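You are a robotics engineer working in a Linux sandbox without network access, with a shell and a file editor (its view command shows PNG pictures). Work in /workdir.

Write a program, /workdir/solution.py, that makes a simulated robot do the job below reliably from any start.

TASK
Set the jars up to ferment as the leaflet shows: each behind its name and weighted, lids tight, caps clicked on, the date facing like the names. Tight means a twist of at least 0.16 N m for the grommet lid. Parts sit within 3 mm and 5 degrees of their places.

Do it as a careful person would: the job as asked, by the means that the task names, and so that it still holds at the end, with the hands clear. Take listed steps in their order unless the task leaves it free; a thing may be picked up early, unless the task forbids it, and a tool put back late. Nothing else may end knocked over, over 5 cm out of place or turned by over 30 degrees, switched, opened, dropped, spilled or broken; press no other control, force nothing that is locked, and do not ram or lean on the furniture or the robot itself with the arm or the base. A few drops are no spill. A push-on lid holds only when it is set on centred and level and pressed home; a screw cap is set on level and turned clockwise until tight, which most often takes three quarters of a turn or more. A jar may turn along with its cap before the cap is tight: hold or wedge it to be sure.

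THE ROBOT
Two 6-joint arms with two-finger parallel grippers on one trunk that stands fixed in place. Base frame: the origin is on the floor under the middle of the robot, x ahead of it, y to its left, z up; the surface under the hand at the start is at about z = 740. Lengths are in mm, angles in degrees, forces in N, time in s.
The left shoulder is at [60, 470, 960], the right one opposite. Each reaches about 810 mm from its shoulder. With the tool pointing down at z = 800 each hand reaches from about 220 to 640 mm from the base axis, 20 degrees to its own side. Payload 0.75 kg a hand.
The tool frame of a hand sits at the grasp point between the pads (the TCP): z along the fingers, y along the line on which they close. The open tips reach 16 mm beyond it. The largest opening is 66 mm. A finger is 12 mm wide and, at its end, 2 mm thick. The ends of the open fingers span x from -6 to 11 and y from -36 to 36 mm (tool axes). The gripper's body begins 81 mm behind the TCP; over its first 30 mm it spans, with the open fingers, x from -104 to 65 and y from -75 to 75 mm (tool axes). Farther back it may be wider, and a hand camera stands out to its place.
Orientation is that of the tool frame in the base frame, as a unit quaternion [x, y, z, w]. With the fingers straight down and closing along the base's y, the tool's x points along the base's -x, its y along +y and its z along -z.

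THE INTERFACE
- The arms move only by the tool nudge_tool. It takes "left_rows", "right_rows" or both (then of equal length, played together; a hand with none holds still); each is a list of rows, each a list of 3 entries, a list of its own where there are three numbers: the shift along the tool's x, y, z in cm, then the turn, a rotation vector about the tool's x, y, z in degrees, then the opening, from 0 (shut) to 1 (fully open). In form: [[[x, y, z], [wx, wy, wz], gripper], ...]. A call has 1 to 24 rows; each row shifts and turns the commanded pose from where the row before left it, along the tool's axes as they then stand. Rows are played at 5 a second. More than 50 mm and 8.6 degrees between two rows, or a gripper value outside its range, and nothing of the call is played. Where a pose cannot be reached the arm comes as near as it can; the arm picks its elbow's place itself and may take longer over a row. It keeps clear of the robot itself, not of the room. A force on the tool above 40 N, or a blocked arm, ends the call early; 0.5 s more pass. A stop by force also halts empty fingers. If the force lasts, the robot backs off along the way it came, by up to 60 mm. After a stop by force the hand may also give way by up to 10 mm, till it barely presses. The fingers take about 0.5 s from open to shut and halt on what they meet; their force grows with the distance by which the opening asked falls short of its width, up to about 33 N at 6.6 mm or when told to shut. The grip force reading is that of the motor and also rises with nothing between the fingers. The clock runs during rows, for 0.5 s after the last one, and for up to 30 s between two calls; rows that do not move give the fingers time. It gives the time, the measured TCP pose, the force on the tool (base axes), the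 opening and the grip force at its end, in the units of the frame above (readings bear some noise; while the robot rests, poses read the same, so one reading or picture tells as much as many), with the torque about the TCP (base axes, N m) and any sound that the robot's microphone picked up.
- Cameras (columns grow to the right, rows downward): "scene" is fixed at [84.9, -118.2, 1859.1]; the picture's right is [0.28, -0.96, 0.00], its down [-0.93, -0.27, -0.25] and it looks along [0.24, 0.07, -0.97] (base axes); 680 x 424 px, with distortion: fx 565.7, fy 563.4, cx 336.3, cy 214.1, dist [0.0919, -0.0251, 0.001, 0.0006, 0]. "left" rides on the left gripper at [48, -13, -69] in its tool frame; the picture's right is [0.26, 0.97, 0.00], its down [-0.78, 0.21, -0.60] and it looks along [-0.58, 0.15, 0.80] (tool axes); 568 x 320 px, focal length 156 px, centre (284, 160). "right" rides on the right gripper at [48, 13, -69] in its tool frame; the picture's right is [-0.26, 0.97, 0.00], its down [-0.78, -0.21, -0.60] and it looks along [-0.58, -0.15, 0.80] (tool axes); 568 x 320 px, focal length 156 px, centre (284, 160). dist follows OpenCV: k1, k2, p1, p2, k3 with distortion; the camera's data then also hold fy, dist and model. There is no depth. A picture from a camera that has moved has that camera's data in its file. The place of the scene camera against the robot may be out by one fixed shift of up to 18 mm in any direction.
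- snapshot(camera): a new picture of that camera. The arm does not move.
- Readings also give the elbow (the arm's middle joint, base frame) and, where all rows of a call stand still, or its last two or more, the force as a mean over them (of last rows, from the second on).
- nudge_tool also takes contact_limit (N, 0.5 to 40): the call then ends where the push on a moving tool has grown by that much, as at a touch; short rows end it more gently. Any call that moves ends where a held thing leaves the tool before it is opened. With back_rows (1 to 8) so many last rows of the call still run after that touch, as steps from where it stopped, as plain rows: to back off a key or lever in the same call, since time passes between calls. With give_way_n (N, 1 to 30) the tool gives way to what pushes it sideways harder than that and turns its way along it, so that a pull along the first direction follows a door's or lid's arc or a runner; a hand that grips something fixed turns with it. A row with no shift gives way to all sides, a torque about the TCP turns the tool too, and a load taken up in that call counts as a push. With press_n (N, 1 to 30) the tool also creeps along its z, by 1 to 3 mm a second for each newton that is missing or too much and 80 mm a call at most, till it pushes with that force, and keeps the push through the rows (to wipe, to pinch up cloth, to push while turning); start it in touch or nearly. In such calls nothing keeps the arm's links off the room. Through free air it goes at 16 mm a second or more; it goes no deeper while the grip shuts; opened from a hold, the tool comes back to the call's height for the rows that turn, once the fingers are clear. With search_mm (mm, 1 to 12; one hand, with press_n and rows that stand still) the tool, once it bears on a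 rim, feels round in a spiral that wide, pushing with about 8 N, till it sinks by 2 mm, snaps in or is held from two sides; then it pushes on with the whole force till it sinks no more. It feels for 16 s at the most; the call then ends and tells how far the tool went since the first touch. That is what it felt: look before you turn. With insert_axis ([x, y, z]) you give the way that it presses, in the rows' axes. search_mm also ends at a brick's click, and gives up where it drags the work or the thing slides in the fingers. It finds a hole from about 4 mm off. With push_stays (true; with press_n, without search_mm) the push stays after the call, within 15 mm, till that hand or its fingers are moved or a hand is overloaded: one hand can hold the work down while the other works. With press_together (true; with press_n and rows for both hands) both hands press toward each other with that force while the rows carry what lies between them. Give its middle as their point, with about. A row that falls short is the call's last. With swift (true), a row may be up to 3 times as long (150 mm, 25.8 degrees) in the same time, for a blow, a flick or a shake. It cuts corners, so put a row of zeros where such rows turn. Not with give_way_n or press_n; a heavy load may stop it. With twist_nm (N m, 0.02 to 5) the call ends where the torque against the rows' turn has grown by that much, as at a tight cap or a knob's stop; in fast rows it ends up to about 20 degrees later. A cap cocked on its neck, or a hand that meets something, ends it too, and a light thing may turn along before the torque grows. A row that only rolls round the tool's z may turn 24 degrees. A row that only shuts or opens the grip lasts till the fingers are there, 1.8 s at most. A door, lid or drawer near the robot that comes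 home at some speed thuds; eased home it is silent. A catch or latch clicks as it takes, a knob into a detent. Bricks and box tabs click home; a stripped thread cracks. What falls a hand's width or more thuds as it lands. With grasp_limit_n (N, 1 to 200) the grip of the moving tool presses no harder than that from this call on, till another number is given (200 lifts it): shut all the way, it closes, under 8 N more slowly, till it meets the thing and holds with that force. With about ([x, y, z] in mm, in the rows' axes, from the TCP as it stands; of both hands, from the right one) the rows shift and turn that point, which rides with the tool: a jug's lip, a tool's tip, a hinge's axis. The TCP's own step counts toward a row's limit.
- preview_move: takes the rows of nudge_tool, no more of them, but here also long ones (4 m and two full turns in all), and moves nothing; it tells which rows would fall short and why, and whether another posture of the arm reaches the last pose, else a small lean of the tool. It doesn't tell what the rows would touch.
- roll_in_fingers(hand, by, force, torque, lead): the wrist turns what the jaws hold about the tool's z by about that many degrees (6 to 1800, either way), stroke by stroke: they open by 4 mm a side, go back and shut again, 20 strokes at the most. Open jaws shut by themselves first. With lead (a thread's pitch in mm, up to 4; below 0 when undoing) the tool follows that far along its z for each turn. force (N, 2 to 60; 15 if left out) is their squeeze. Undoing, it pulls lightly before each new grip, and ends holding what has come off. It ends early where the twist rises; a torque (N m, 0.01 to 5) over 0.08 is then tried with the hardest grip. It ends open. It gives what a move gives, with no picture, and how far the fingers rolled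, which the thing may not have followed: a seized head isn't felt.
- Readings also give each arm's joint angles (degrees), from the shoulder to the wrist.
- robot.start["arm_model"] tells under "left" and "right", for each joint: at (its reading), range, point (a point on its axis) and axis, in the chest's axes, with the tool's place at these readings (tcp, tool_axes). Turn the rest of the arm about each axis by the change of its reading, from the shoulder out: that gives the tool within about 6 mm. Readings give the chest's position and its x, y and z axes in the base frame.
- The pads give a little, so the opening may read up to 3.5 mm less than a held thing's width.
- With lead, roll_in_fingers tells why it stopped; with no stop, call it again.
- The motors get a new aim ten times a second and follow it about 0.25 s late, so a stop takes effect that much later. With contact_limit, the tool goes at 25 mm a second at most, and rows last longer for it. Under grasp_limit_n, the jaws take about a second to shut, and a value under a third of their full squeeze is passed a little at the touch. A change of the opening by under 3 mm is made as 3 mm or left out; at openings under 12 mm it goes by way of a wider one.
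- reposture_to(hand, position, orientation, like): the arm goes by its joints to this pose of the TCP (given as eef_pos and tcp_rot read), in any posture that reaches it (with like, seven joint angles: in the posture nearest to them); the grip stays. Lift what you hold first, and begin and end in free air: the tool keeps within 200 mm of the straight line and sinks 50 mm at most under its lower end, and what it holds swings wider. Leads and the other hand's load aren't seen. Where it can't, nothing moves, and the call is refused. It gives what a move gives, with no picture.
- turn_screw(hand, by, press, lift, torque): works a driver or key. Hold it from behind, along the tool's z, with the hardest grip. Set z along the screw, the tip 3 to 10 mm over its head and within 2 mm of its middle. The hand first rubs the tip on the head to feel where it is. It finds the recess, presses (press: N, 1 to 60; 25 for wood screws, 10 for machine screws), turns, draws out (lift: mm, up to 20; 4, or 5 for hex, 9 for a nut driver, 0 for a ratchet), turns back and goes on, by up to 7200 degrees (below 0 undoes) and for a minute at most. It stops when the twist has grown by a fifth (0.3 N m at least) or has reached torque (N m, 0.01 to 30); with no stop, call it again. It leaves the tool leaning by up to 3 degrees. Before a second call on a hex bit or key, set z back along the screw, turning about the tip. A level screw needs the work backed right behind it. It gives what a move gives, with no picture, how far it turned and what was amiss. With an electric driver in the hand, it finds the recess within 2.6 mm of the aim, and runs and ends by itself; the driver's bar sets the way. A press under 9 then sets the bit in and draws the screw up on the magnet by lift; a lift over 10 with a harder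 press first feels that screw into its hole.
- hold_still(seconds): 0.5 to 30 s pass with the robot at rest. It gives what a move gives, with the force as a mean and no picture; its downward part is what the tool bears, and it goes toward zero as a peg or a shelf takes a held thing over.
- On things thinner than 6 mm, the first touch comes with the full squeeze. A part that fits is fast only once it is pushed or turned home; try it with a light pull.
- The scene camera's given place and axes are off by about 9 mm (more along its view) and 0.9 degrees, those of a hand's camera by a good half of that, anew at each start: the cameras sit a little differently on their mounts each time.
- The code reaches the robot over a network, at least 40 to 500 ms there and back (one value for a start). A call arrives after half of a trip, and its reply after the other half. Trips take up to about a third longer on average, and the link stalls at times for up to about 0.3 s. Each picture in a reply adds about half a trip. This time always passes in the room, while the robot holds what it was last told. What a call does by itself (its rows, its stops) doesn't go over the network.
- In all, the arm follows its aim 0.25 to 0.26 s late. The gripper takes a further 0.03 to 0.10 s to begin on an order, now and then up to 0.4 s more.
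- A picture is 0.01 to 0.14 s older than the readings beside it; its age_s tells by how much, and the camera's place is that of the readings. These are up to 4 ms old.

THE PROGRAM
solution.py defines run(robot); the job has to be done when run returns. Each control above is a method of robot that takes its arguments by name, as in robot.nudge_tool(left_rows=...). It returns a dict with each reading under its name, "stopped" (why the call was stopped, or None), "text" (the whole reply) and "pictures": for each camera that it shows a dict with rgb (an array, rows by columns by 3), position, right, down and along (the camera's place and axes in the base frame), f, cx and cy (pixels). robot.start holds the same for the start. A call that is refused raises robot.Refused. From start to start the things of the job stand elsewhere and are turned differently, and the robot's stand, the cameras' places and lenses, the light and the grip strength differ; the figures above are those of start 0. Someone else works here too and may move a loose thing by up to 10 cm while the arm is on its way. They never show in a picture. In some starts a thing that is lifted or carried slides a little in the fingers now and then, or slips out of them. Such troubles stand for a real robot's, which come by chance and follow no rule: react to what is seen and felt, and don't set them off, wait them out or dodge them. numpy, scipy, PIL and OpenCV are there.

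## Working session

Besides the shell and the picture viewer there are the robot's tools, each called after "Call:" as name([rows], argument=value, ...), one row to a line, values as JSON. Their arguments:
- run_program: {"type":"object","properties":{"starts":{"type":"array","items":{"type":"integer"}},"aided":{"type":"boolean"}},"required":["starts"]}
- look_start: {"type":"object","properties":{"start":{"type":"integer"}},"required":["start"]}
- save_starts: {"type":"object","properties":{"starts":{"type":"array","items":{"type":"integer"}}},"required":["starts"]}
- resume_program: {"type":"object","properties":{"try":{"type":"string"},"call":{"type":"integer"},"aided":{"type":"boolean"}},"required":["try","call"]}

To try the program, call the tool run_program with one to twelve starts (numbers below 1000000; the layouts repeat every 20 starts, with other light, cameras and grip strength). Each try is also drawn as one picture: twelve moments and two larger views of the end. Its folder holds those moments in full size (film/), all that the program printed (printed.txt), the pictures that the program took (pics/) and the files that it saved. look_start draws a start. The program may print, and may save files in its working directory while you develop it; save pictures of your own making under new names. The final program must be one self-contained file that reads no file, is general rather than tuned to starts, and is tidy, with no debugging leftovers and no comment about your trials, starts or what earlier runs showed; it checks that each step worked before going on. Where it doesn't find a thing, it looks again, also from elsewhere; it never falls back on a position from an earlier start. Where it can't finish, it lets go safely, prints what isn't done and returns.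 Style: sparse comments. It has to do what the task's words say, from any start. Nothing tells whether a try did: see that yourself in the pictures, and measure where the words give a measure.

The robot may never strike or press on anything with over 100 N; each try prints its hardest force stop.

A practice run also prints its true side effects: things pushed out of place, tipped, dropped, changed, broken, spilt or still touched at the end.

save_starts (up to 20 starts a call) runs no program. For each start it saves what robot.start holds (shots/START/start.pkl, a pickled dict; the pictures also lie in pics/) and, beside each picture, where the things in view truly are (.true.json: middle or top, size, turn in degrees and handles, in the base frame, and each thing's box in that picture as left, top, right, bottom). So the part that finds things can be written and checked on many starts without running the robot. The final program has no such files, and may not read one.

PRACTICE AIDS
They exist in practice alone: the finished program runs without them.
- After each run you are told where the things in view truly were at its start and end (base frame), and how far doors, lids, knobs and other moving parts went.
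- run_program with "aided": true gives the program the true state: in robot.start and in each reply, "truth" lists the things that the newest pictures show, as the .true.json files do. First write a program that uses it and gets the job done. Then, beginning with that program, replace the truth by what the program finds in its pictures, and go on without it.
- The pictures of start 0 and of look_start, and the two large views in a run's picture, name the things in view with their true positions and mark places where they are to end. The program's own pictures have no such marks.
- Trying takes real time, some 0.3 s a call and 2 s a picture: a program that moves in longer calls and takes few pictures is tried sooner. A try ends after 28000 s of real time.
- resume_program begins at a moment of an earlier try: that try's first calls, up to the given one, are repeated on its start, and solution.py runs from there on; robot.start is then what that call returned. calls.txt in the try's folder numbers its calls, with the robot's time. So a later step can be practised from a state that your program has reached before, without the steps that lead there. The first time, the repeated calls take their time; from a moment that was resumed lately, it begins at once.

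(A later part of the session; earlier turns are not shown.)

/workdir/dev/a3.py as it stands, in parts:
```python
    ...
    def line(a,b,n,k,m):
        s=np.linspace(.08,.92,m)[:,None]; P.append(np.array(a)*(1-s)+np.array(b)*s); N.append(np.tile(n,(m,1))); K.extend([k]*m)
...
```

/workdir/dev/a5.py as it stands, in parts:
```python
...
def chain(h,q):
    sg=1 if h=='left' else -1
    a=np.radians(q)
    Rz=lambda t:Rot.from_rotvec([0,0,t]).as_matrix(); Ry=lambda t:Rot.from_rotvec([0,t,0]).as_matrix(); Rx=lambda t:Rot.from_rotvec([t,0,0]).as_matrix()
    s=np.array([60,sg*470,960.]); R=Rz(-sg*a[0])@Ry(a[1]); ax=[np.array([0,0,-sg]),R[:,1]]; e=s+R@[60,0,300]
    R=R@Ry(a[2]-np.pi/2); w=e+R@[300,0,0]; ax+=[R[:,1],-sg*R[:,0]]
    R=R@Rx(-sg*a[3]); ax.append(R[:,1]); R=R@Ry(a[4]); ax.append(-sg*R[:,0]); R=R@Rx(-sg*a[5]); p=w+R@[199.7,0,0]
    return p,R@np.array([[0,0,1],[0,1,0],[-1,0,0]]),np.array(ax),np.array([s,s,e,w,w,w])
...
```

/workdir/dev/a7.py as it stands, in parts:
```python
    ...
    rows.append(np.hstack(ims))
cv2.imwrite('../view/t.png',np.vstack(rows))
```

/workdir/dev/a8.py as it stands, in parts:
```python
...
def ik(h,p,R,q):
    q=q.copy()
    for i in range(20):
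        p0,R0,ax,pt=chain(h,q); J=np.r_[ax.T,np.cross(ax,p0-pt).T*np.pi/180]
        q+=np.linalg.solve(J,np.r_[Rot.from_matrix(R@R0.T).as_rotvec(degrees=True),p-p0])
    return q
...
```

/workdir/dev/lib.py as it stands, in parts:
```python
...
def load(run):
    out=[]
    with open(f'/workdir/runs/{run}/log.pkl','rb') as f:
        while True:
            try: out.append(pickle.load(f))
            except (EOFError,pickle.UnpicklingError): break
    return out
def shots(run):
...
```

```bash
cd /workdir/dev; cat > a9.py <<'E'
from lib import *
from a8 import ik
seen={}
for run in['004_start0','004_start7','004_start6','004_start4','005_start7']:
    for n,kw,r in load(run):
        if isinstance(r,dict) and 'truth' in r:
            for t in r['truth']:
                if t['name'] not in seen: seen[t['name']]=t; print(run,t)
for run in['005_start0']:
    L=load(run); h='right'; rows=[]
    for i,(n,kw,r) in enumerate(L):
        if n=='note' and r['h']==h:
            st=L[i-1][2]; q=ik(h,np.array(st[h+'_eef_pos']),Rot.from_quat(st[h+'_tcp_rot']).as_matrix(),np.array(st[h+'_joint angles'])[[0,1,3,4,5,6]])
            qc=ik(h,r['p'],Rot.from_quat(r['q']).as_matrix(),q); rows.append(f"{st['clock']} {r['p']} {st[h+'_eef_pos']} {st[h+'_opening']} lag {qc-q} F {st[h+'_contact_force']}")
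    print('\n'.join(rows[7:-1]))
E
python3 a9.py
```

```text
004_start0 {'name': 'chili jar', 'centre': [435.0, 335.0, 804.0], 'size': [56.0, 56.0, 100.0], 'yaw': -90.0, 'tilt': 0, 'foot_top_z': [754.0, 854.0]}
004_start0 {'name': 'glass weight', 'centre': [290.0, 420.0, 765.0], 'size': [38.0, 38.0, 22.0], 'yaw': -90.0, 'tilt': 0, 'foot_top_z': [754.0, 776.0]}
004_start0 {'name': 'airlock', 'centre': [455.0, -170.0, 791.0], 'size': [32.0, 32.0, 66.0], 'yaw': -90.0, 'tilt': 0, 'foot_top_z': [758.0, 824.0]}
004_start0 {'name': 'mustard green jar', 'centre': [435.0, 245.0, 804.0], 'size': [56.0, 56.0, 100.0], 'yaw': -90.0, 'tilt': 0, 'foot_top_z': [754.0, 854.0]}
004_start0 {'name': 'carrot jar', 'centre': [435.0, 425.0, 804.0], 'size': [56.0, 56.0, 100.0], 'yaw': -90.0, 'tilt': 0, 'foot_top_z': [754.0, 854.0]}
004_start0 {'name': 'date slate', 'centre': [350.0, -205.0, 789.0], 'size': [50.0, 6.0, 70.0], 'yaw': -90.0, 'tilt': 0, 'foot_top_z': [754.0, 824.0]}
004_start0 {'name': 'grommet lid', 'centre': [432.0, 149.0, 767.0], 'size': [56.0, 56.0, 27.0], 'yaw': -7.0, 'tilt': 0, 'foot_top_z': [754.0, 781.0]}
004_start0 {'name': 'dust cap', 'centre': [255.0, -170.0, 760.0], 'size': [38.0, 38.0, 12.0], 'yaw': -90.0, 'tilt': 0, 'foot_top_z': [754.0, 766.0]}
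004_start0 {'name': 'jar caddy', 'centre': [308.0, 50.0, 772.0], 'size': [300.0, 104.0, 36.0], 'yaw': -90.0, 'tilt': 0, 'foot_top_z': [754.0, 790.0]}
004_start0 {'name': 'fermenting set leaflet', 'centre': [652.0, -288.0, 873.0], 'size': [420.0, 193.0, 265.0], 'yaw': -90.0, 'tilt': 0, 'foot_top_z': [740.0, 1005.0]}
004_start6 {'name': 'fermenting board', 'centre': [400.0, -100.0, 756.0], 'size': [840.0, 320.0, 32.0], 'yaw': -90.0, 'tilt': 0, 'foot_top_z': [740.0, 772.0]}
57.3 [310. -60. 900.] [308.8, -63.0, 891.3] 65.9 lag [ 0.14 -0.76 -0.57 -0.26  0.01 -0.51] F [-2.0, -5.1, -1.2]
59.6 [310. -60. 900.] [308.8, -62.4, 890.9] 49.9 lag [ 0.08 -0.81 -0.53 -0.21  0.13 -0.4 ] F [0.2, 1.3, 0.7]
61.8 [310. -60. 900.] [309.0, -62.0, 890.6] 33.0 lag [ 0.07 -0.83 -0.53 -0.17  0.27 -0.35] F [0.4, -0.7, 0.6]
64.0 [310. -60. 900.] [308.4, -62.9, 891.0] 17.0 lag [ 0.04 -0.86 -0.49 -0.13 -0.1  -0.17] F [-0.8, -0.9, -0.1]
66.2 [310. -60. 900.] [308.4, -62.8, 891.0] 0.0 lag [ 0.04 -0.89 -0.45 -0.13 -0.13 -0.17] F [-0.4, -1.8, 0.0]
69.8 [305. -50. 880.] [304.1, -53.5, 863.8] 65.8 lag [ 0.19 -1.85 -0.12 -0.18  0.    0.6 ] F [2.2, 3.3, -0.4]
70.7 [305.5 -50.  880. ] [304.1, -53.6, 863.9] 65.8 lag [ 0.14 -1.78 -0.22 -0.18  0.04  0.55] F [1.9, 4.5, -0.3]
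71.5 [306. -50. 880.] [304.1, -53.7, 863.9] 65.8 lag [ 0.1  -1.71 -0.33 -0.18  0.08  0.51] F [1.9, 2.3, -0.9]
72.3 [306.5 -50.  880. ] [304.1, -53.7, 864.0] 65.8 lag [ 0.05 -1.66 -0.41 -0.18  0.1   0.46] F [1.5, 2.8, 0.0]
73.2 [307. -50. 880.] [304.1, -53.7, 864.1] 65.8 lag [-0.   -1.6  -0.48 -0.18  0.12  0.41] F [0.7, 2.3, -0.8]
74.0 [307.5 -50.  880. ] [304.1, -53.8, 864.2] 65.8 lag [-0.05 -1.53 -0.59 -0.18  0.16  0.36] F [0.3, 0.5, -1.2]
74.8 [308. -50. 880.] [304.0, -54.0, 864.3] 65.8 lag [-0.08 -1.54 -0.56 -0.22 -0.02  0.34] F [-0.2, -0.5, -0.7]
75.7 [307. -50. 880.] [303.8, -54.3, 864.4] 65.8 lag [ 0.02 -1.56 -0.51 -0.22 -0.06  0.44] F [0.2, 1.9, -0.5]
76.5 [306. -50. 880.] [303.9, -54.2, 864.5] 65.8 lag [ 0.12 -1.67 -0.29 -0.22 -0.16  0.44] F [0.3, 0.3, -1.0]
77.3 [305. -50. 880.] [304.4, -53.7, 864.0] 65.8 lag [ 0.25 -1.76 -0.22 -0.24  0.12  0.57] F [2.1, 3.7, -0.9]
78.2 [304. -50. 880.] [304.3, -53.8, 864.2] 65.8 lag [ 0.31 -1.78 -0.16 -0.14  0.13  0.48] F [1.5, 4.0, 0.5]
79.0 [303. -50. 880.] [304.1, -54.0, 864.1] 65.8 lag [ 0.45 -1.87 -0.02 -0.25  0.03  0.65] F [1.9, 4.1, -1.3]
79.8 [302. -50. 880.] [302.3, -53.5, 864.1] 65.8 lag [ 0.31 -1.94  0.09 -0.19 -0.12  0.5 ] F [3.0, 4.0, -1.4]
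80.7 [303. -50. 880.] [302.3, -53.5, 864.1] 65.8 lag [ 0.21 -1.85 -0.07 -0.19 -0.05  0.4 ] F [1.7, 3.0, -0.4]
81.5 [304. -50. 880.] [302.2, -53.6, 864.2] 65.8 lag [ 0.1  -1.72 -0.27 -0.19  0.02  0.29] F [1.7, 2.5, -0.6]
82.3 [305. -50. 880.] [302.2, -53.6, 864.2] 65.8 lag [ 0.   -1.62 -0.43 -0.19  0.09  0.19] F [2.0, 1.9, -0.7]
83.1 [305.  -49.5 880. ] [302.2, -53.6, 864.3] 65.8 lag [ 0.03 -1.53 -0.57 -0.19  0.14  0.22] F [-0.6, -0.8, -1.8]
84.0 [305. -49. 880.] [302.3, -53.5, 864.5] 65.8 lag [ 0.07 -1.46 -0.65 -0.19  0.15  0.25] F [0.4, -0.4, -1.1]
84.8 [305.  -48.5 880. ] [302.2, -53.9, 864.5] 65.8 lag [ 0.11 -1.31 -0.92 -0.19  0.27  0.29] F [-1.3, -2.2, -1.9]
85.6 [305. -48. 880.] [302.3, -53.6, 865.0] 65.8 lag [ 0.13 -1.24 -0.93 -0.19  0.21  0.32] F [-0.9, -2.3, -1.8]
86.5 [305.  -47.5 880. ] [302.5, -53.5, 865.1] 65.8 lag [ 0.17 -1.19 -1.   -0.19  0.23  0.36] F [0.0, -2.7, -1.0]
87.4 [305. -47. 880.] [302.6, -53.3, 865.3] 65.8 lag [ 0.2  -1.13 -1.06 -0.19  0.23  0.39] F [-1.4, -2.1, -0.5]
88.2 [305. -48. 880.] [302.6, -53.2, 865.5] 65.8 lag [ 0.16 -1.23 -0.84 -0.25  0.21  0.37] F [0.2, -0.3, -0.9]
89.1 [305. -49. 880.] [302.6, -53.1, 865.6] 65.8 lag [ 0.1  -1.4  -0.52 -0.25  0.06  0.3 ] F [0.5, 0.1, -0.1]
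89.9 [305. -50. 880.] [302.6, -52.9, 865.6] 65.8 lag [ 0.03 -1.6  -0.18 -0.25 -0.08  0.23] F [1.1, 0.8, -1.0]
90.7 [305. -51. 880.] [302.8, -52.5, 865.6] 65.8 lag [-0.01 -1.78  0.13 -0.31 -0.12  0.22] F [1.8, 3.3, -0.1]
91.5 [305. -52. 880.] [301.9, -54.0, 863.6] 65.8 lag [-0.12 -1.9  -0.08 -0.19  0.02  0.06] F [2.6, 3.9, -1.3]
92.4 [305. -53. 880.] [301.6, -54.8, 863.3] 65.8 lag [-0.17 -1.93 -0.09 -0.19  0.06  0.13] F [1.2, 2.9, -1.0]
93.2 [305. -52. 880.] [301.6, -55.0, 863.4] 65.8 lag [-0.1  -1.73 -0.42 -0.19  0.19  0.21] F [0.8, 1.9, -0.6]
94.0 [305. -51. 880.] [301.6, -55.1, 863.6] 65.8 lag [-0.03 -1.54 -0.71 -0.19  0.29  0.27] F [0.8, 0.3, -0.7]
94.9 [305. -50. 880.] [301.4, -55.4, 864.0] 65.8 lag [ 0.   -1.34 -0.97 -0.13  0.25  0.28] F [-0.8, -2.2, -1.4]
95.7 [305.  -50.  880.5] [301.5, -55.3, 864.2] 65.8 lag [ 0.01 -1.39 -0.96 -0.13  0.28  0.28] F [-1.6, -1.4, -0.5]
96.5 [305. -50. 881.] [301.6, -55.2, 864.3] 65.8 lag [ 0.01 -1.44 -0.94 -0.13  0.32  0.29] F [0.1, -0.2, -0.6]
97.3 [305.  -50.  881.5] [301.5, -55.4, 864.5] 65.8 lag [ 0.01 -1.42 -1.04 -0.13  0.4   0.29] F [-0.5, -0.5, -1.3]
98.2 [305. -50. 882.] [301.6, -55.7, 864.9] 65.8 lag [ 0.06 -1.49 -0.95 -0.17  0.22  0.35] F [-0.6, -0.6, -2.1]
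99.0 [305.  -50.  882.5] [301.7, -55.6, 865.1] 65.8 lag [ 0.06 -1.53 -0.93 -0.17  0.24  0.35] F [-0.7, 0.2, -1.2]
99.8 [305. -50. 883.] [301.7, -55.5, 865.3] 65.8 lag [ 0.06 -1.57 -0.93 -0.17  0.28  0.35] F [0.4, -0.3, -0.2]
100.7 [305. -50. 882.] [301.8, -55.4, 865.5] 65.8 lag [ 0.02 -1.47 -0.85 -0.07  0.16  0.27] F [-0.4, 0.7, -0.7]
101.5 [305. -50. 881.] [302.0, -55.1, 865.6] 65.8 lag [ 0.05 -1.39 -0.76 -0.13  0.09  0.32] F [0.7, 0.9, 0.1]
102.3 [305. -50. 880.] [301.9, -54.7, 865.7] 65.8 lag [ 0.04 -1.3  -0.69 -0.19  0.03  0.34] F [-0.3, -0.7, -1.3]
103.2 [305. -50. 879.] [302.1, -54.4, 865.8] 65.8 lag [ 0.06 -1.23 -0.6  -0.25 -0.04  0.38] F [0.9, -0.8, -0.6]
104.0 [305. -50. 878.] [302.6, -53.9, 865.7] 65.8 lag [ 0.07 -1.19 -0.48 -0.21 -0.05  0.37] F [0.2, 0.8, -0.2]
104.8 [305. -50. 877.] [302.7, -53.8, 865.7] 65.8 lag [ 0.07 -1.14 -0.35 -0.21 -0.22  0.38] F [-0.2, -0.8, 0.6]
105.7 [305. -50. 878.] [302.7, -53.7, 865.8] 65.8 lag [ 0.07 -1.22 -0.4  -0.21 -0.09  0.37] F [0.0, 0.5, -0.4]
106.5 [305. -50. 879.] [302.7, -53.7, 865.8] 65.8 lag [ 0.02 -1.25 -0.54 -0.1   0.15  0.29] F [0.4, -1.6, -0.3]
107.3 [305. -50. 880.] [302.5, -54.1, 866.0] 65.8 lag [ 0.07 -1.26 -0.69 -0.21  0.24  0.37] F [-0.9, -1.7, 0.0]
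```

```bash
cd /workdir/dev; cat > a10.py <<'E'
from lib import *
from scipy.optimize import least_squares
from a5 import chain
from a8 import ik
D=pickle.load(open('cal2.pkl','rb'))
MT={'left':([47.8,-12.5,-69.3],[-31.15,-24.0,72.4]),'right':([47.9,12.5,-70.0],[-25.7,-33.37,100.8])}
def pred(x,v,mode):
    h=x['cam']; dq=v[:6].copy(); k=12; b=np.zeros(3)
    if 'g' in mode: dq[1:5]+=v[k:k+4]*(x['tau'][1:5]-[8,3.7,0,0]); k+=4
    if 's' in mode: dq+=v[k:k+6]*np.radians(x['qq']-[55,30,70,0,75,40]); k+=6
    if 'b' in mode: b=v[k:k+3]*3; k+=3
    if 'l' in mode: dq+=v[k:k+6]*x['lag']; k+=6
    p1,R1,_,_=chain(h,x['qi']+dq)
    Rc=np.array([x['pic'][a] for a in('right','down','along')]).T
    Rn=R1@Rot.from_rotvec(v[6:9],degrees=True).as_matrix()@Rot.from_rotvec(MT[h][1],degrees=True).as_matrix()
    return np.r_[Rot.from_matrix(Rn@Rc.T).as_rotvec(degrees=True),p1+R1@(MT[h][0]+v[9:12])+b-x['tc']]
for run,h,SS,g in D:
    for x in SS:
        x['p']=x['p']+[0,0,0,-5,0,6]; x['qi']=ik(h,x['tcp'],x['Rt'],x['qq'])
for mode in['','g','gb','gl','gs']:
  print('MODE',mode)
  for run,h,SS,g in D:
    n=12+4*('g' in mode)+6*('s' in mode)+3*('b' in mode)+6*('l' in mode)
    pr=np.r_[[.2]*6,[1.5]*3,[.2]*3,[1.]*(n-12)]
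    L=[np.linalg.cholesky(np.linalg.inv(x['cov']+np.diag([.04,.04,.04,.2,.2,.2])**2)).T for x in SS]
    o=least_squares(lambda v:np.r_[np.concatenate([l@(pred(x,v,mode)-x['p']) for x,l in zip(SS,L)]),v*pr],np.zeros(n),loss='soft_l1')
    r=np.array([pred(x,o.x,mode)-x['p'] for x in SS])
    at=np.array([e[3:]+np.cross(np.radians(e[:3]),x['B']+[0,0,790]-x['tc']) for e,x in zip(r,SS)])
    print(run[4:],h[0],'sd',1.48*np.median(abs(r),0),1.48*np.median(abs(at),0),(o.x if mode=='g' else o.x[12:]))
E
python3 a10.py
```

```text
MODE 
start0 l sd [0.05 0.14 0.06 0.4  0.3  0.28] [0.52 0.31 0.23] []
start0 r sd [0.1  0.13 0.06 0.5  0.71 0.37] [0.51 0.42 0.41] []
start7 l sd [0.09 0.12 0.05 0.64 0.48 0.63] [0.21 0.33 0.21] []
start7 r sd [0.07 0.15 0.04 0.65 0.17 0.23] [0.25 0.36 0.26] []
start6 l sd [0.09 0.18 0.03 0.49 0.36 0.29] [0.18 0.12 0.34] []
start6 r sd [0.14 0.19 0.08 1.26 0.78 0.97] [0.52 1.09 1.08] []
start4 l sd [0.09 0.12 0.05 0.54 0.31 0.35] [0.29 0.33 0.29] []
start4 r sd [0.12 0.19 0.08 0.7  0.52 0.65] [0.2  0.38 0.44] []
MODE g
start0 l sd [0.05 0.14 0.06 0.47 0.31 0.24] [0.45 0.28 0.16] [-1.32  0.01 -0.24  3.04  1.17  3.21 -0.52  0.27 -0.1   9.61  2.26 -4.39  0.01 -0.09 -0.02  0.28]
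start0 r sd [0.11 0.12 0.05 0.49 0.75 0.16] [0.31 0.48 0.16] [-0.36  1.07 -1.19 -0.7   2.46 -1.18  0.82  0.29 -0.01 -3.19 -1.68 -1.57 -0.08  0.14 -0.72 -0.2 ]
start7 l sd [0.1  0.12 0.05 0.64 0.48 0.58] [0.26 0.22 0.23] [-0.16 -0.5   0.36  1.14 -0.6   0.74  0.08  0.88 -0.03  3.28  0.35  6.74  0.01 -0.05  0.22  0.01]
start7 r sd [0.06 0.17 0.04 0.6  0.18 0.22] [0.26 0.36 0.19] [-1.11 -0.25 -0.06  2.32  0.8  -0.76 -0.08  0.11 -0.03 -6.6  -0.04  7.63 -0.01 -0.01 -0.13 -0.1 ]
start6 l sd [0.08 0.16 0.04 0.42 0.29 0.28] [0.22 0.16 0.36] [-0.16  0.33 -0.81  0.46  1.22  3.13 -0.46 -0.15 -0.11  0.15  7.29 -4.12 -0.02 -0.24 -0.18  0.02]
start6 r sd [0.07 0.22 0.07 1.22 0.79 0.43] [0.5  0.69 0.53] [  1.6    1.27  -1.48  -5.38   1.57   2.91   0.12   0.81   0.03   7.67   2.3  -11.11  -0.14   0.24  -0.85  -0.3 ]
start4 l sd [0.08 0.13 0.05 0.51 0.33 0.27] [0.3  0.31 0.29] [-0.38 -0.24  0.06  1.31  0.1  -0.55 -0.03  0.73 -0.03  3.27  2.15 -2.71  0.01 -0.15  0.04  0.05]
start4 r sd [0.08 0.17 0.05 0.65 0.49 0.47] [0.16 0.3  0.36] [ 0.18  0.65 -0.62 -1.09  0.81 -2.47 -0.06  0.14 -0.03 -1.82 -1.11  5.58 -0.03  0.15 -0.61 -0.35]
MODE gb
start0 l sd [0.05 0.11 0.04 0.28 0.2  0.17] [0.1  0.21 0.1 ] [-0.01 -0.02 -0.03  0.21  0.63  0.84  0.46]
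start0 r sd [0.08 0.07 0.06 0.38 0.25 0.29] [0.17 0.15 0.14] [-0.02  0.07 -0.02 -0.01  1.93  0.19  0.56]
start7 l sd [0.07 0.1  0.07 0.43 0.2  0.47] [0.18 0.16 0.21] [-0.05  0.07  0.17  0.07 -0.91  0.65  1.01]
start7 r sd [0.07 0.12 0.03 0.53 0.16 0.22] [0.26 0.22 0.15] [-0.02 -0.   -0.07 -0.1   0.89 -0.59  0.13]
start6 l sd [0.05 0.14 0.05 0.32 0.22 0.23] [0.29 0.17 0.31] [-0.01 -0.28  0.04  0.16  0.87  0.03  0.17]
start6 r sd [0.09 0.21 0.05 0.56 0.27 0.35] [0.3  0.31 0.4 ] [-0.    0.08  0.42  0.22  1.2   1.87  0.39]
start4 l sd [0.08 0.14 0.06 0.61 0.25 0.31] [0.26 0.33 0.25] [-0.01 -0.15  0.05  0.08 -0.12  0.36  0.41]
start4 r sd [0.08 0.18 0.05 0.68 0.34 0.51] [0.19 0.28 0.32] [-0.01  0.13 -0.21 -0.19  0.24  0.5   0.3 ]
MODE gl
start0 l sd [0.06 0.12 0.06 0.39 0.31 0.24] [0.29 0.17 0.15] [ 0.01 -0.13 -0.07  0.3   0.03 -0.   -0.04 -0.01 -0.02  0.03]
start0 r sd [0.1  0.11 0.06 0.4  0.66 0.13] [0.31 0.6  0.09] [-0.08  0.15 -0.8  -0.13 -0.05  0.01  0.03 -0.08  0.11 -0.02]
start7 l sd [0.1  0.13 0.06 0.63 0.34 0.39] [0.17 0.26 0.22] [-0.02 -0.21  0.21  0.18  0.03 -0.   -0.07  0.03 -0.02  0.02]
start7 r sd [0.07 0.15 0.03 0.61 0.18 0.21] [0.21 0.35 0.19] [-0.01  0.   -0.14 -0.12 -0.03 -0.    0.01  0.01  0.05  0.04]
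start6 l sd [0.06 0.14 0.04 0.39 0.28 0.32] [0.2  0.15 0.2 ] [-0.04 -0.11 -0.12 -0.11 -0.01  0.04  0.04  0.06  0.04  0.06]
start6 r sd [0.07 0.12 0.05 1.13 0.51 0.31] [0.29 0.29 0.52] [-0.13  0.45 -0.3  -0.27  0.03  0.02  0.17  0.33  0.47  0.05]
start4 l sd [0.07 0.16 0.05 0.56 0.21 0.24] [0.27 0.18 0.25] [-0.   -0.02  0.17  0.03  0.11  0.03  0.05  0.15  0.06  0.03]
start4 r sd [0.06 0.2  0.06 0.64 0.48 0.43] [0.15 0.3  0.28] [-0.03  0.14 -0.35 -0.28  0.01  0.    0.02  0.16  0.06  0.04]
MODE gs
start0 l sd [0.07 0.12 0.06 0.38 0.28 0.23] [0.36 0.35 0.19] [ 0.01 -0.14 -1.52  0.29  0.14 -0.05 -0.11 -1.07 -0.07  0.04]
start0 r sd [0.11 0.1  0.04 0.38 0.68 0.26] [0.43 0.36 0.19] [ 0.04  0.14 -0.96 -0.61 -0.23 -0.29  0.22 -0.18 -0.08  0.01]
start7 l sd [0.08 0.08 0.07 0.46 0.18 0.2 ] [0.24 0.2  0.15] [-0.08 -0.14 -0.13 -0.12  0.16  0.05 -0.44 -0.29 -0.31  0.04]
start7 r sd [0.06 0.17 0.03 0.63 0.16 0.25] [0.27 0.31 0.2 ] [ 0.07 -0.17 -0.18  0.28  0.01 -0.4   0.01  0.02  0.24  0.03]
start6 l sd [0.08 0.14 0.05 0.47 0.29 0.28] [0.22 0.14 0.37] [ 0.01 -0.25 -0.14 -0.11  0.04 -0.15 -0.03  0.05 -0.11  0.06]
start6 r sd [0.06 0.18 0.07 0.88 0.38 0.25] [0.42 0.37 0.21] [ 0.1   0.32  0.08 -0.82 -0.56 -0.77  0.41  0.44  0.   -0.05]
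start4 l sd [0.08 0.14 0.06 0.61 0.26 0.18] [0.32 0.2  0.23] [ 0.02 -0.37 -0.41  0.46  0.19 -0.13 -0.15 -0.3   0.06  0.05]
start4 r sd [0.08 0.17 0.08 0.64 0.3  0.16] [0.13 0.19 0.19] [ 0.    0.31 -0.27 -0.77 -0.19  0.11  0.29  0.24  0.03  0.08]
```

```bash
cd /workdir/dev; cat > a11.py <<'E'
from lib import *
s,S=shots('005_start0')
ims=[]
for k in(10,12,14,15):
    x=S[k]; im=x['pic']['rgb'][...,::-1]; im=(255*(im/255)**.55).astype(np.uint8)
    im=cv2.resize(im,None,fx=1.5,fy=1.5,interpolation=cv2.INTER_CUBIC); cv2.putText(im,str(x['st']['right_opening']),(5,20),0,.7,(0,0,255),2)
    for u in range(0,568,50): cv2.putText(im,str(u),(int(u*1.5),475),0,.35,(0,255,255)); cv2.line(im,(int(u*1.5),470),(int(u*1.5),480),(0,255,255))
    for v in range(50,320,50): cv2.putText(im,str(v),(0,int(v*1.5)),0,.35,(0,255,255)); cv2.line(im,(0,int(v*1.5)),(10,int(v*1.5)),(0,255,255))
    ims.append(im)
cv2.imwrite('../view/t.png',np.vstack([np.hstack(ims[:2]),np.hstack(ims[2:])]))
E
python3 a11.py
```

```text
(no output)
```

View /workdir/view/t.png

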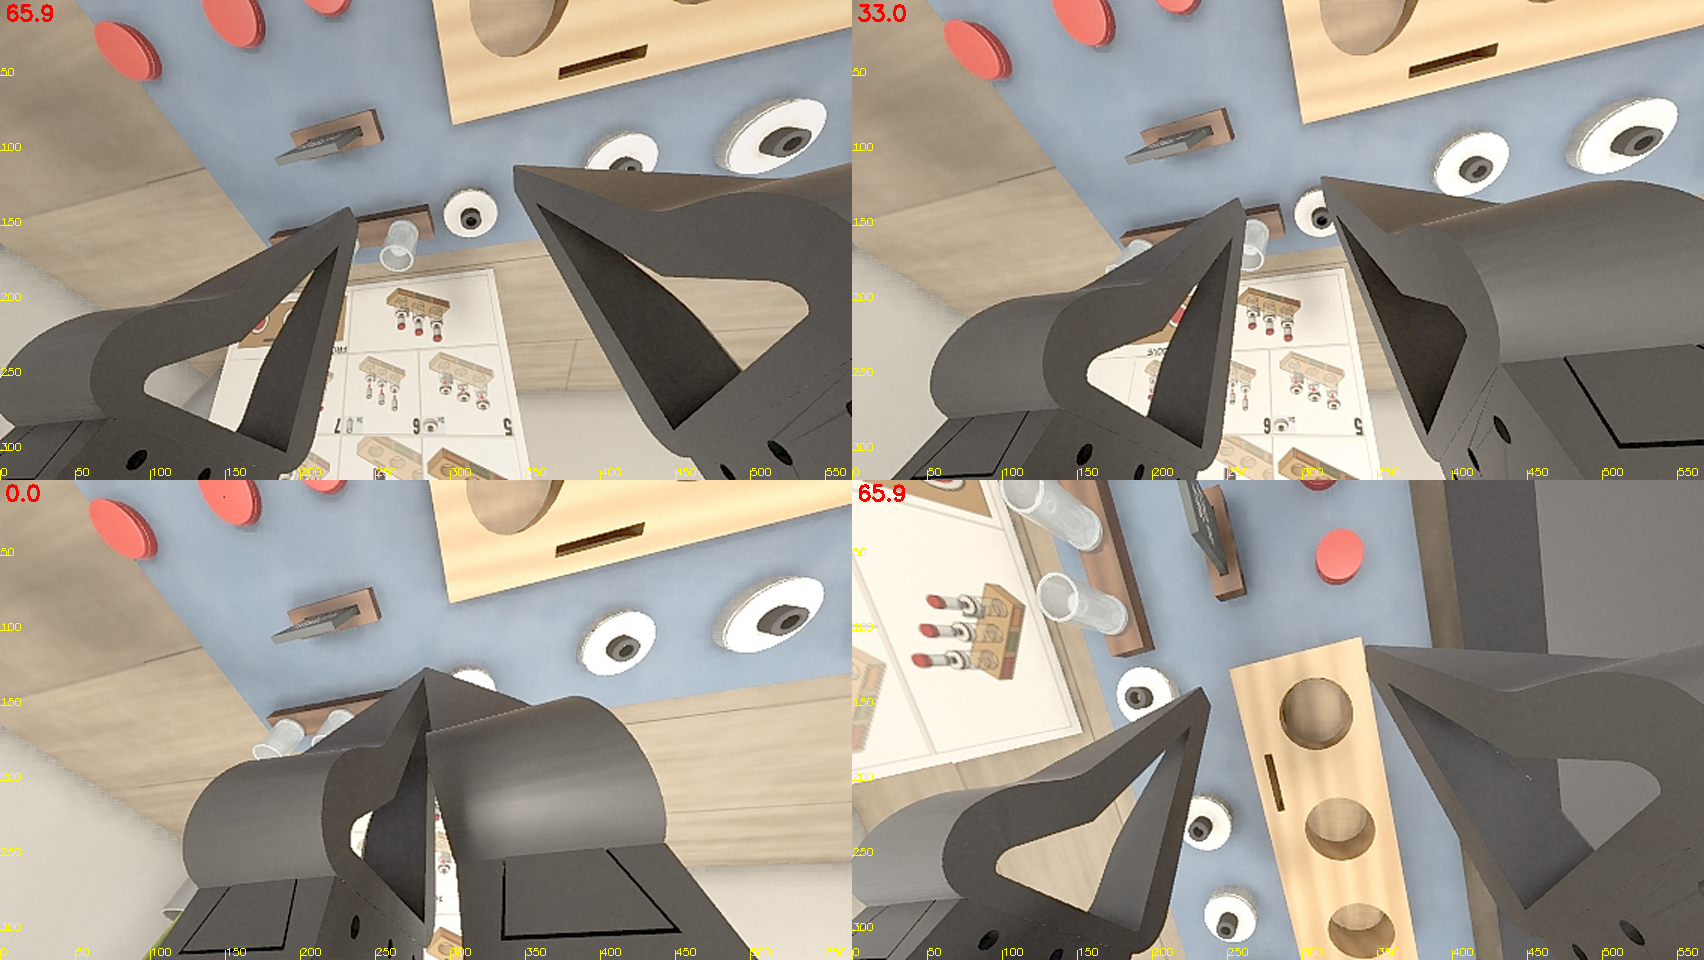

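```bash
cd /workdir/dev; cat > a12.py <<'E'
from lib import *
from scipy.optimize import least_squares
from scipy.ndimage import map_coordinates
import io,contextlib
with contextlib.redirect_stdout(io.StringIO()):
    src=open('a10.py').read().split("for mode in")[0]; exec(src)
K={}
for run,h,SS,g in D:
    mode='gb'; n=19; pr=np.r_[[.2]*6,[1.5]*3,[.15]*3,[5.]*4,[1]*3]
    L=[np.linalg.cholesky(np.linalg.inv(x['cov']+np.diag([.04,.04,.04,.2,.2,.2])**2)).T for x in SS]
    o=least_squares(lambda v:np.r_[np.concatenate([l@(pred(x,v,mode)-x['p']) for x,l in zip(SS,L)]),v*pr],np.zeros(n),loss='soft_l1')
    K[run[4:],h]=(o.x[6:12],np.linalg.inv(o.jac.T@o.jac)[6:12,6:12],g[7:10]); print(run,h,o.x[6:12],np.sqrt(np.diag(K[run[4:],h][1])))
def pj(h,m,P,c):
    R=Rot.from_rotvec(m[:3],degrees=True).as_matrix()@Rot.from_rotvec(MT[h][1],degrees=True).as_matrix(); X=(P-MT[h][0]-m[3:6])@R
    return (156.4+c[0])*X[:,:2]/X[:,2:]+[283.5+c[1],159.5+c[2]]
def pts(G,o,sg):
    P=G.reshape(-1,3).copy(); P[:,1]=sg*(P[:,1]+o/2); return P
m,_,c=K['start0','right']
ob={1:[(343,111),(342,127),(440,292),(480,119)],-1:[(233,139),(239,151),(201,297),(130,193)]}
G=least_squares(lambda G:np.concatenate([(pj('right',m,pts(G,65.9,s),c)-ob[s]).ravel() for s in ob]),np.array([6,0,16,-6,0,16,-20,0,-50,20,10,-20.])).x
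print(G.reshape(-1,3))
G=np.r_[G,G[:3]+[0,.5,0]]
LINES=[(0,1,.2,.8,4),(1,2,.04,.95,16),(4,3,.08,.8,10)]
def model(G,o):
    P=[];T=[];N=[]
    for sg in(1,-1):
        Q=pts(G,o,sg); mid=Q[[0,1,2,3]].mean(0)
        for a,b,s0,s1,n in LINES:
            s=np.linspace(s0,s1,n)[:,None]; P.append(Q[a]*(1-s)+Q[b]*s); T.append(np.tile(Q[b]-Q[a],(n,1))); N.append(np.tile(mid,(n,1)))
    return map(np.vstack,(P,T,N))
def meas(x,m,c,G,w):
    h=x['cam']; P,T,M=model(G,x['o']); u=pj(h,m,P,c); d=pj(h,m,P+T*.01,c)-u; n=np.c_[d[:,1],-d[:,0]]; n/=np.linalg.norm(n,axis=1)[:,None]
    n*=np.sign(((u-pj(h,m,M,c))*n).sum(1))[:,None]
    im=cv2.GaussianBlur(x['pic']['rgb'].max(2).astype(np.float32),(0,0),.6)
    s=np.arange(-w-1,w+1.01,.25); uv=u[:,None]+s[None,:,None]*n[:,None]; pr=map_coordinates(im,[uv[...,1],uv[...,0]],order=1,mode='nearest')
    g=pr[:,8:]-pr[:,:-8]; s=s[4:-4]; k=g.argmax(1); kk=np.clip(k,2,len(s)-3); i=np.arange(len(k)); a,b,cc=g[i,kk-2],g[i,kk],g[i,kk+2]
    off=s[kk]+.25*(a-cc)/(a-2*b+cc-1e-9); x['e']=(u+off[:,None]*n,n,(k==kk)&(b>20)&(pr[:,0]<80))
X={}
for k in K:
    s,S=shots('005_'+k[0]); X[k]=[x for x in S if x['cam']==k[1] and x['st'][k[1]+'_opening']>25]
    for x in X[k]: x['o']=x['st'][k[1]+'_opening']
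v=np.r_[G,np.concatenate([K[k][0] for k in K])]
def res(v,prior=True):
    out=[]
    for i,k in enumerate(K):
        m=v[15+6*i:21+6*i]
        for x in X[k]:
            q,n,ok=x['e']; P,_,_=model(v[:15],x['o']); out.append(((pj(k[1],m,P,K[k][2])-q)*n).sum(1)[ok]/.4)
        if prior: out.append(np.linalg.cholesky(np.linalg.inv(K[k][1])).T@(m-K[k][0]))
    if prior: out.append((v[:15]-G)*.1)
    return np.concatenate(out)
for w in(6,4,2,2):
    for i,k in enumerate(K):
        for x in X[k]: meas(x,v[15+6*i:21+6*i],K[k][2],v[:15],w)
    v=least_squares(res,v,loss='soft_l1').x; r=res(v,False)*.4; print(w,len(r),np.median(abs(r)),np.percentile(abs(r),90))
print(v[:15].reshape(-1,3))
for i,k in enumerate(K): print(k,v[15+6*i:21+6*i],v[15+6*i:21+6*i]-K[k][0])
E
time python3 a12.py
```

```text
004_start0 left [-0.59  0.26 -0.08  9.79  1.73 -4.14] [0.04 0.03 0.67 0.19 0.69 0.42]
004_start0 right [ 0.77  0.2  -0.01 -2.5  -1.7   0.74] [0.04 0.04 0.66 0.22 0.56 0.45]
004_start7 left [ 0.    0.92 -0.02  2.97 -0.11  6.83] [0.06 0.04 0.66 0.24 0.64 0.62]
004_start7 right [-0.08  0.05 -0.02 -6.41  0.47  7.57] [0.05 0.04 0.66 0.23 0.53 0.48]
004_start6 left [-0.45 -0.19 -0.09  0.59  7.46 -3.49] [0.05 0.05 0.67 0.23 0.62 0.54]
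004_start6 right [ 0.05  0.75  0.05  8.83  1.02 -7.71] [0.06 0.05 0.66 0.26 0.71 0.59]
004_start4 left [-0.05  0.75 -0.01  3.21  1.98 -2.52] [0.05 0.04 0.66 0.24 0.64 0.53]
004_start4 right [-0.1   0.1  -0.03 -1.66 -1.43  7.09] [0.05 0.05 0.66 0.26 0.58 0.66]
[[  6.13   1.77  19.67]
 [ -1.16  -0.42  15.05]
 [-25.14   8.49 -53.79]
 [ 19.02  19.23 -32.9 ]]
6 2712 0.13001652022726717 0.3881146749114197
4 2653 0.12458712718332166 0.4212535023933458
2 2655 0.11419853341765496 0.3216256263287576
2 1792 0.13315479874405423 0.4470677748123687
[[  5.29  -0.29  15.82]
 [ -1.46   0.02  16.87]
 [-18.37   4.79 -31.53]
 [ 18.1   21.51 -30.04]
 [  9.     4.07  12.01]]
('start0', 'left') [-0.61  0.29  0.16  9.57  2.   -4.06] [-0.01  0.03  0.24 -0.22  0.27  0.08]
('start0', 'right') [ 0.78  0.22  0.29 -2.57 -1.39  0.77] [ 0.01  0.02  0.29 -0.06  0.31  0.03]
('start7', 'left') [-0.02  0.89 -0.19  3.21 -0.41  6.39] [-0.02 -0.03 -0.18  0.24 -0.3  -0.45]
('start7', 'right') [-0.09  0.06  0.13 -6.43  0.63  7.42] [-0.    0.    0.16 -0.02  0.15 -0.15]
('start6', 'left') [-0.5  -0.19 -0.09  0.43  7.35 -2.57] [-0.05 -0.    0.   -0.16 -0.11  0.91]
('start6', 'right') [ 0.08  0.73  0.44  8.96  1.8  -7.57] [ 0.03 -0.02  0.39  0.13  0.78  0.14]
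('start4', 'left') [-0.08  0.73 -0.08  3.61  1.68 -2.91] [-0.03 -0.01 -0.07  0.4  -0.3  -0.39]
('start4', 'right') [-0.12  0.11 -0.05 -1.8  -1.74  7.93] [-0.02  0.01 -0.02 -0.13 -0.32  0.83]
real	0m54.039s
user	1m4.632s
sys	0m0.384s
```

```bash
cd /workdir/dev; sed -i 's/^G=np.r_\[G,G\[:3\]+\[0,.5,0\]\]/G=np.array([5.3,-.2,16,-1.5,0,16.8,-23.5,6.3,-46,18.1,21.5,-30,7.8,2.5,16.])/; s/if prior: out.append((v\[:15\]-G)\*.1)/if prior: out.append((v[:15]-G)*np.array([1,1,1,1,1,1,.1,.1,300,.1,.1,300,.3,.3,300]))/' a12.py; cat >> a12.py <<'E'
ims=[]
for i,k in enumerate(K):
  if i in(1,4):
    for x in X[k][0:3:2]:
        im=x['pic']['rgb'][...,::-1]; im=cv2.resize((255*(im/255)**.6).astype(np.uint8)[80:,100:500],None,fx=2,fy=2,interpolation=cv2.INTER_CUBIC)
        P,_,_=model(v[:15],x['o'])
        for u,ok in zip(pj(k[1],v[15+6*i:21+6*i],P,K[k][2]),x['e'][2]): cv2.circle(im,tuple(np.int32((u-[99.5,79.5])*2)),1,(0,255,0) if ok else (0,0,255),-1)
        ims.append(im)
cv2.imwrite('../view/t.png',np.vstack([np.hstack(ims[:2]),np.hstack(ims[2:])]))
E
python3 a12.py | tail -17
```

```text
6 2746 0.12982222413099237 0.4003707604306339
4 2729 0.11720236915572074 0.355901018432669
2 2691 0.11396431774491785 0.32862396033437
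2 2688 0.11395983325902655 0.3263163966341531
[[  5.29   0.09  16.88]
 [ -1.5    0.05  16.82]
 [-23.91   6.24 -46.  ]
 [ 17.62  22.77 -30.  ]
 [  8.5    2.16  16.  ]]
('start0', 'left') [-0.63  0.3   0.18  9.54  1.99 -3.96] [-0.04  0.04  0.26 -0.25  0.26  0.18]
('start0', 'right') [ 0.81  0.21  0.25 -2.59 -1.38  0.71] [ 0.04  0.01  0.25 -0.09  0.32 -0.03]
('start7', 'left') [-0.11  0.9  -0.29  3.09 -0.61  6.56] [-0.11 -0.02 -0.28  0.12 -0.5  -0.27]
('start7', 'right') [-0.06  0.06  0.1  -6.5   0.64  7.42] [ 0.02  0.    0.13 -0.09  0.17 -0.15]
('start6', 'left') [-0.73 -0.14 -0.23  0.33  6.89 -2.48] [-0.27  0.05 -0.14 -0.26 -0.57  1.01]
('start6', 'right') [ 0.1   0.75  0.39  8.98  1.78 -7.54] [ 0.06 -0.    0.34  0.15  0.76  0.17]
('start4', 'left') [-0.18  0.7  -0.18  3.6   1.4  -2.83] [-0.13 -0.05 -0.17  0.39 -0.58 -0.32]
('start4', 'right') [-0.11  0.14 -0.07 -1.88 -1.74  7.94] [-0.01  0.04 -0.04 -0.22 -0.31  0.85]
```

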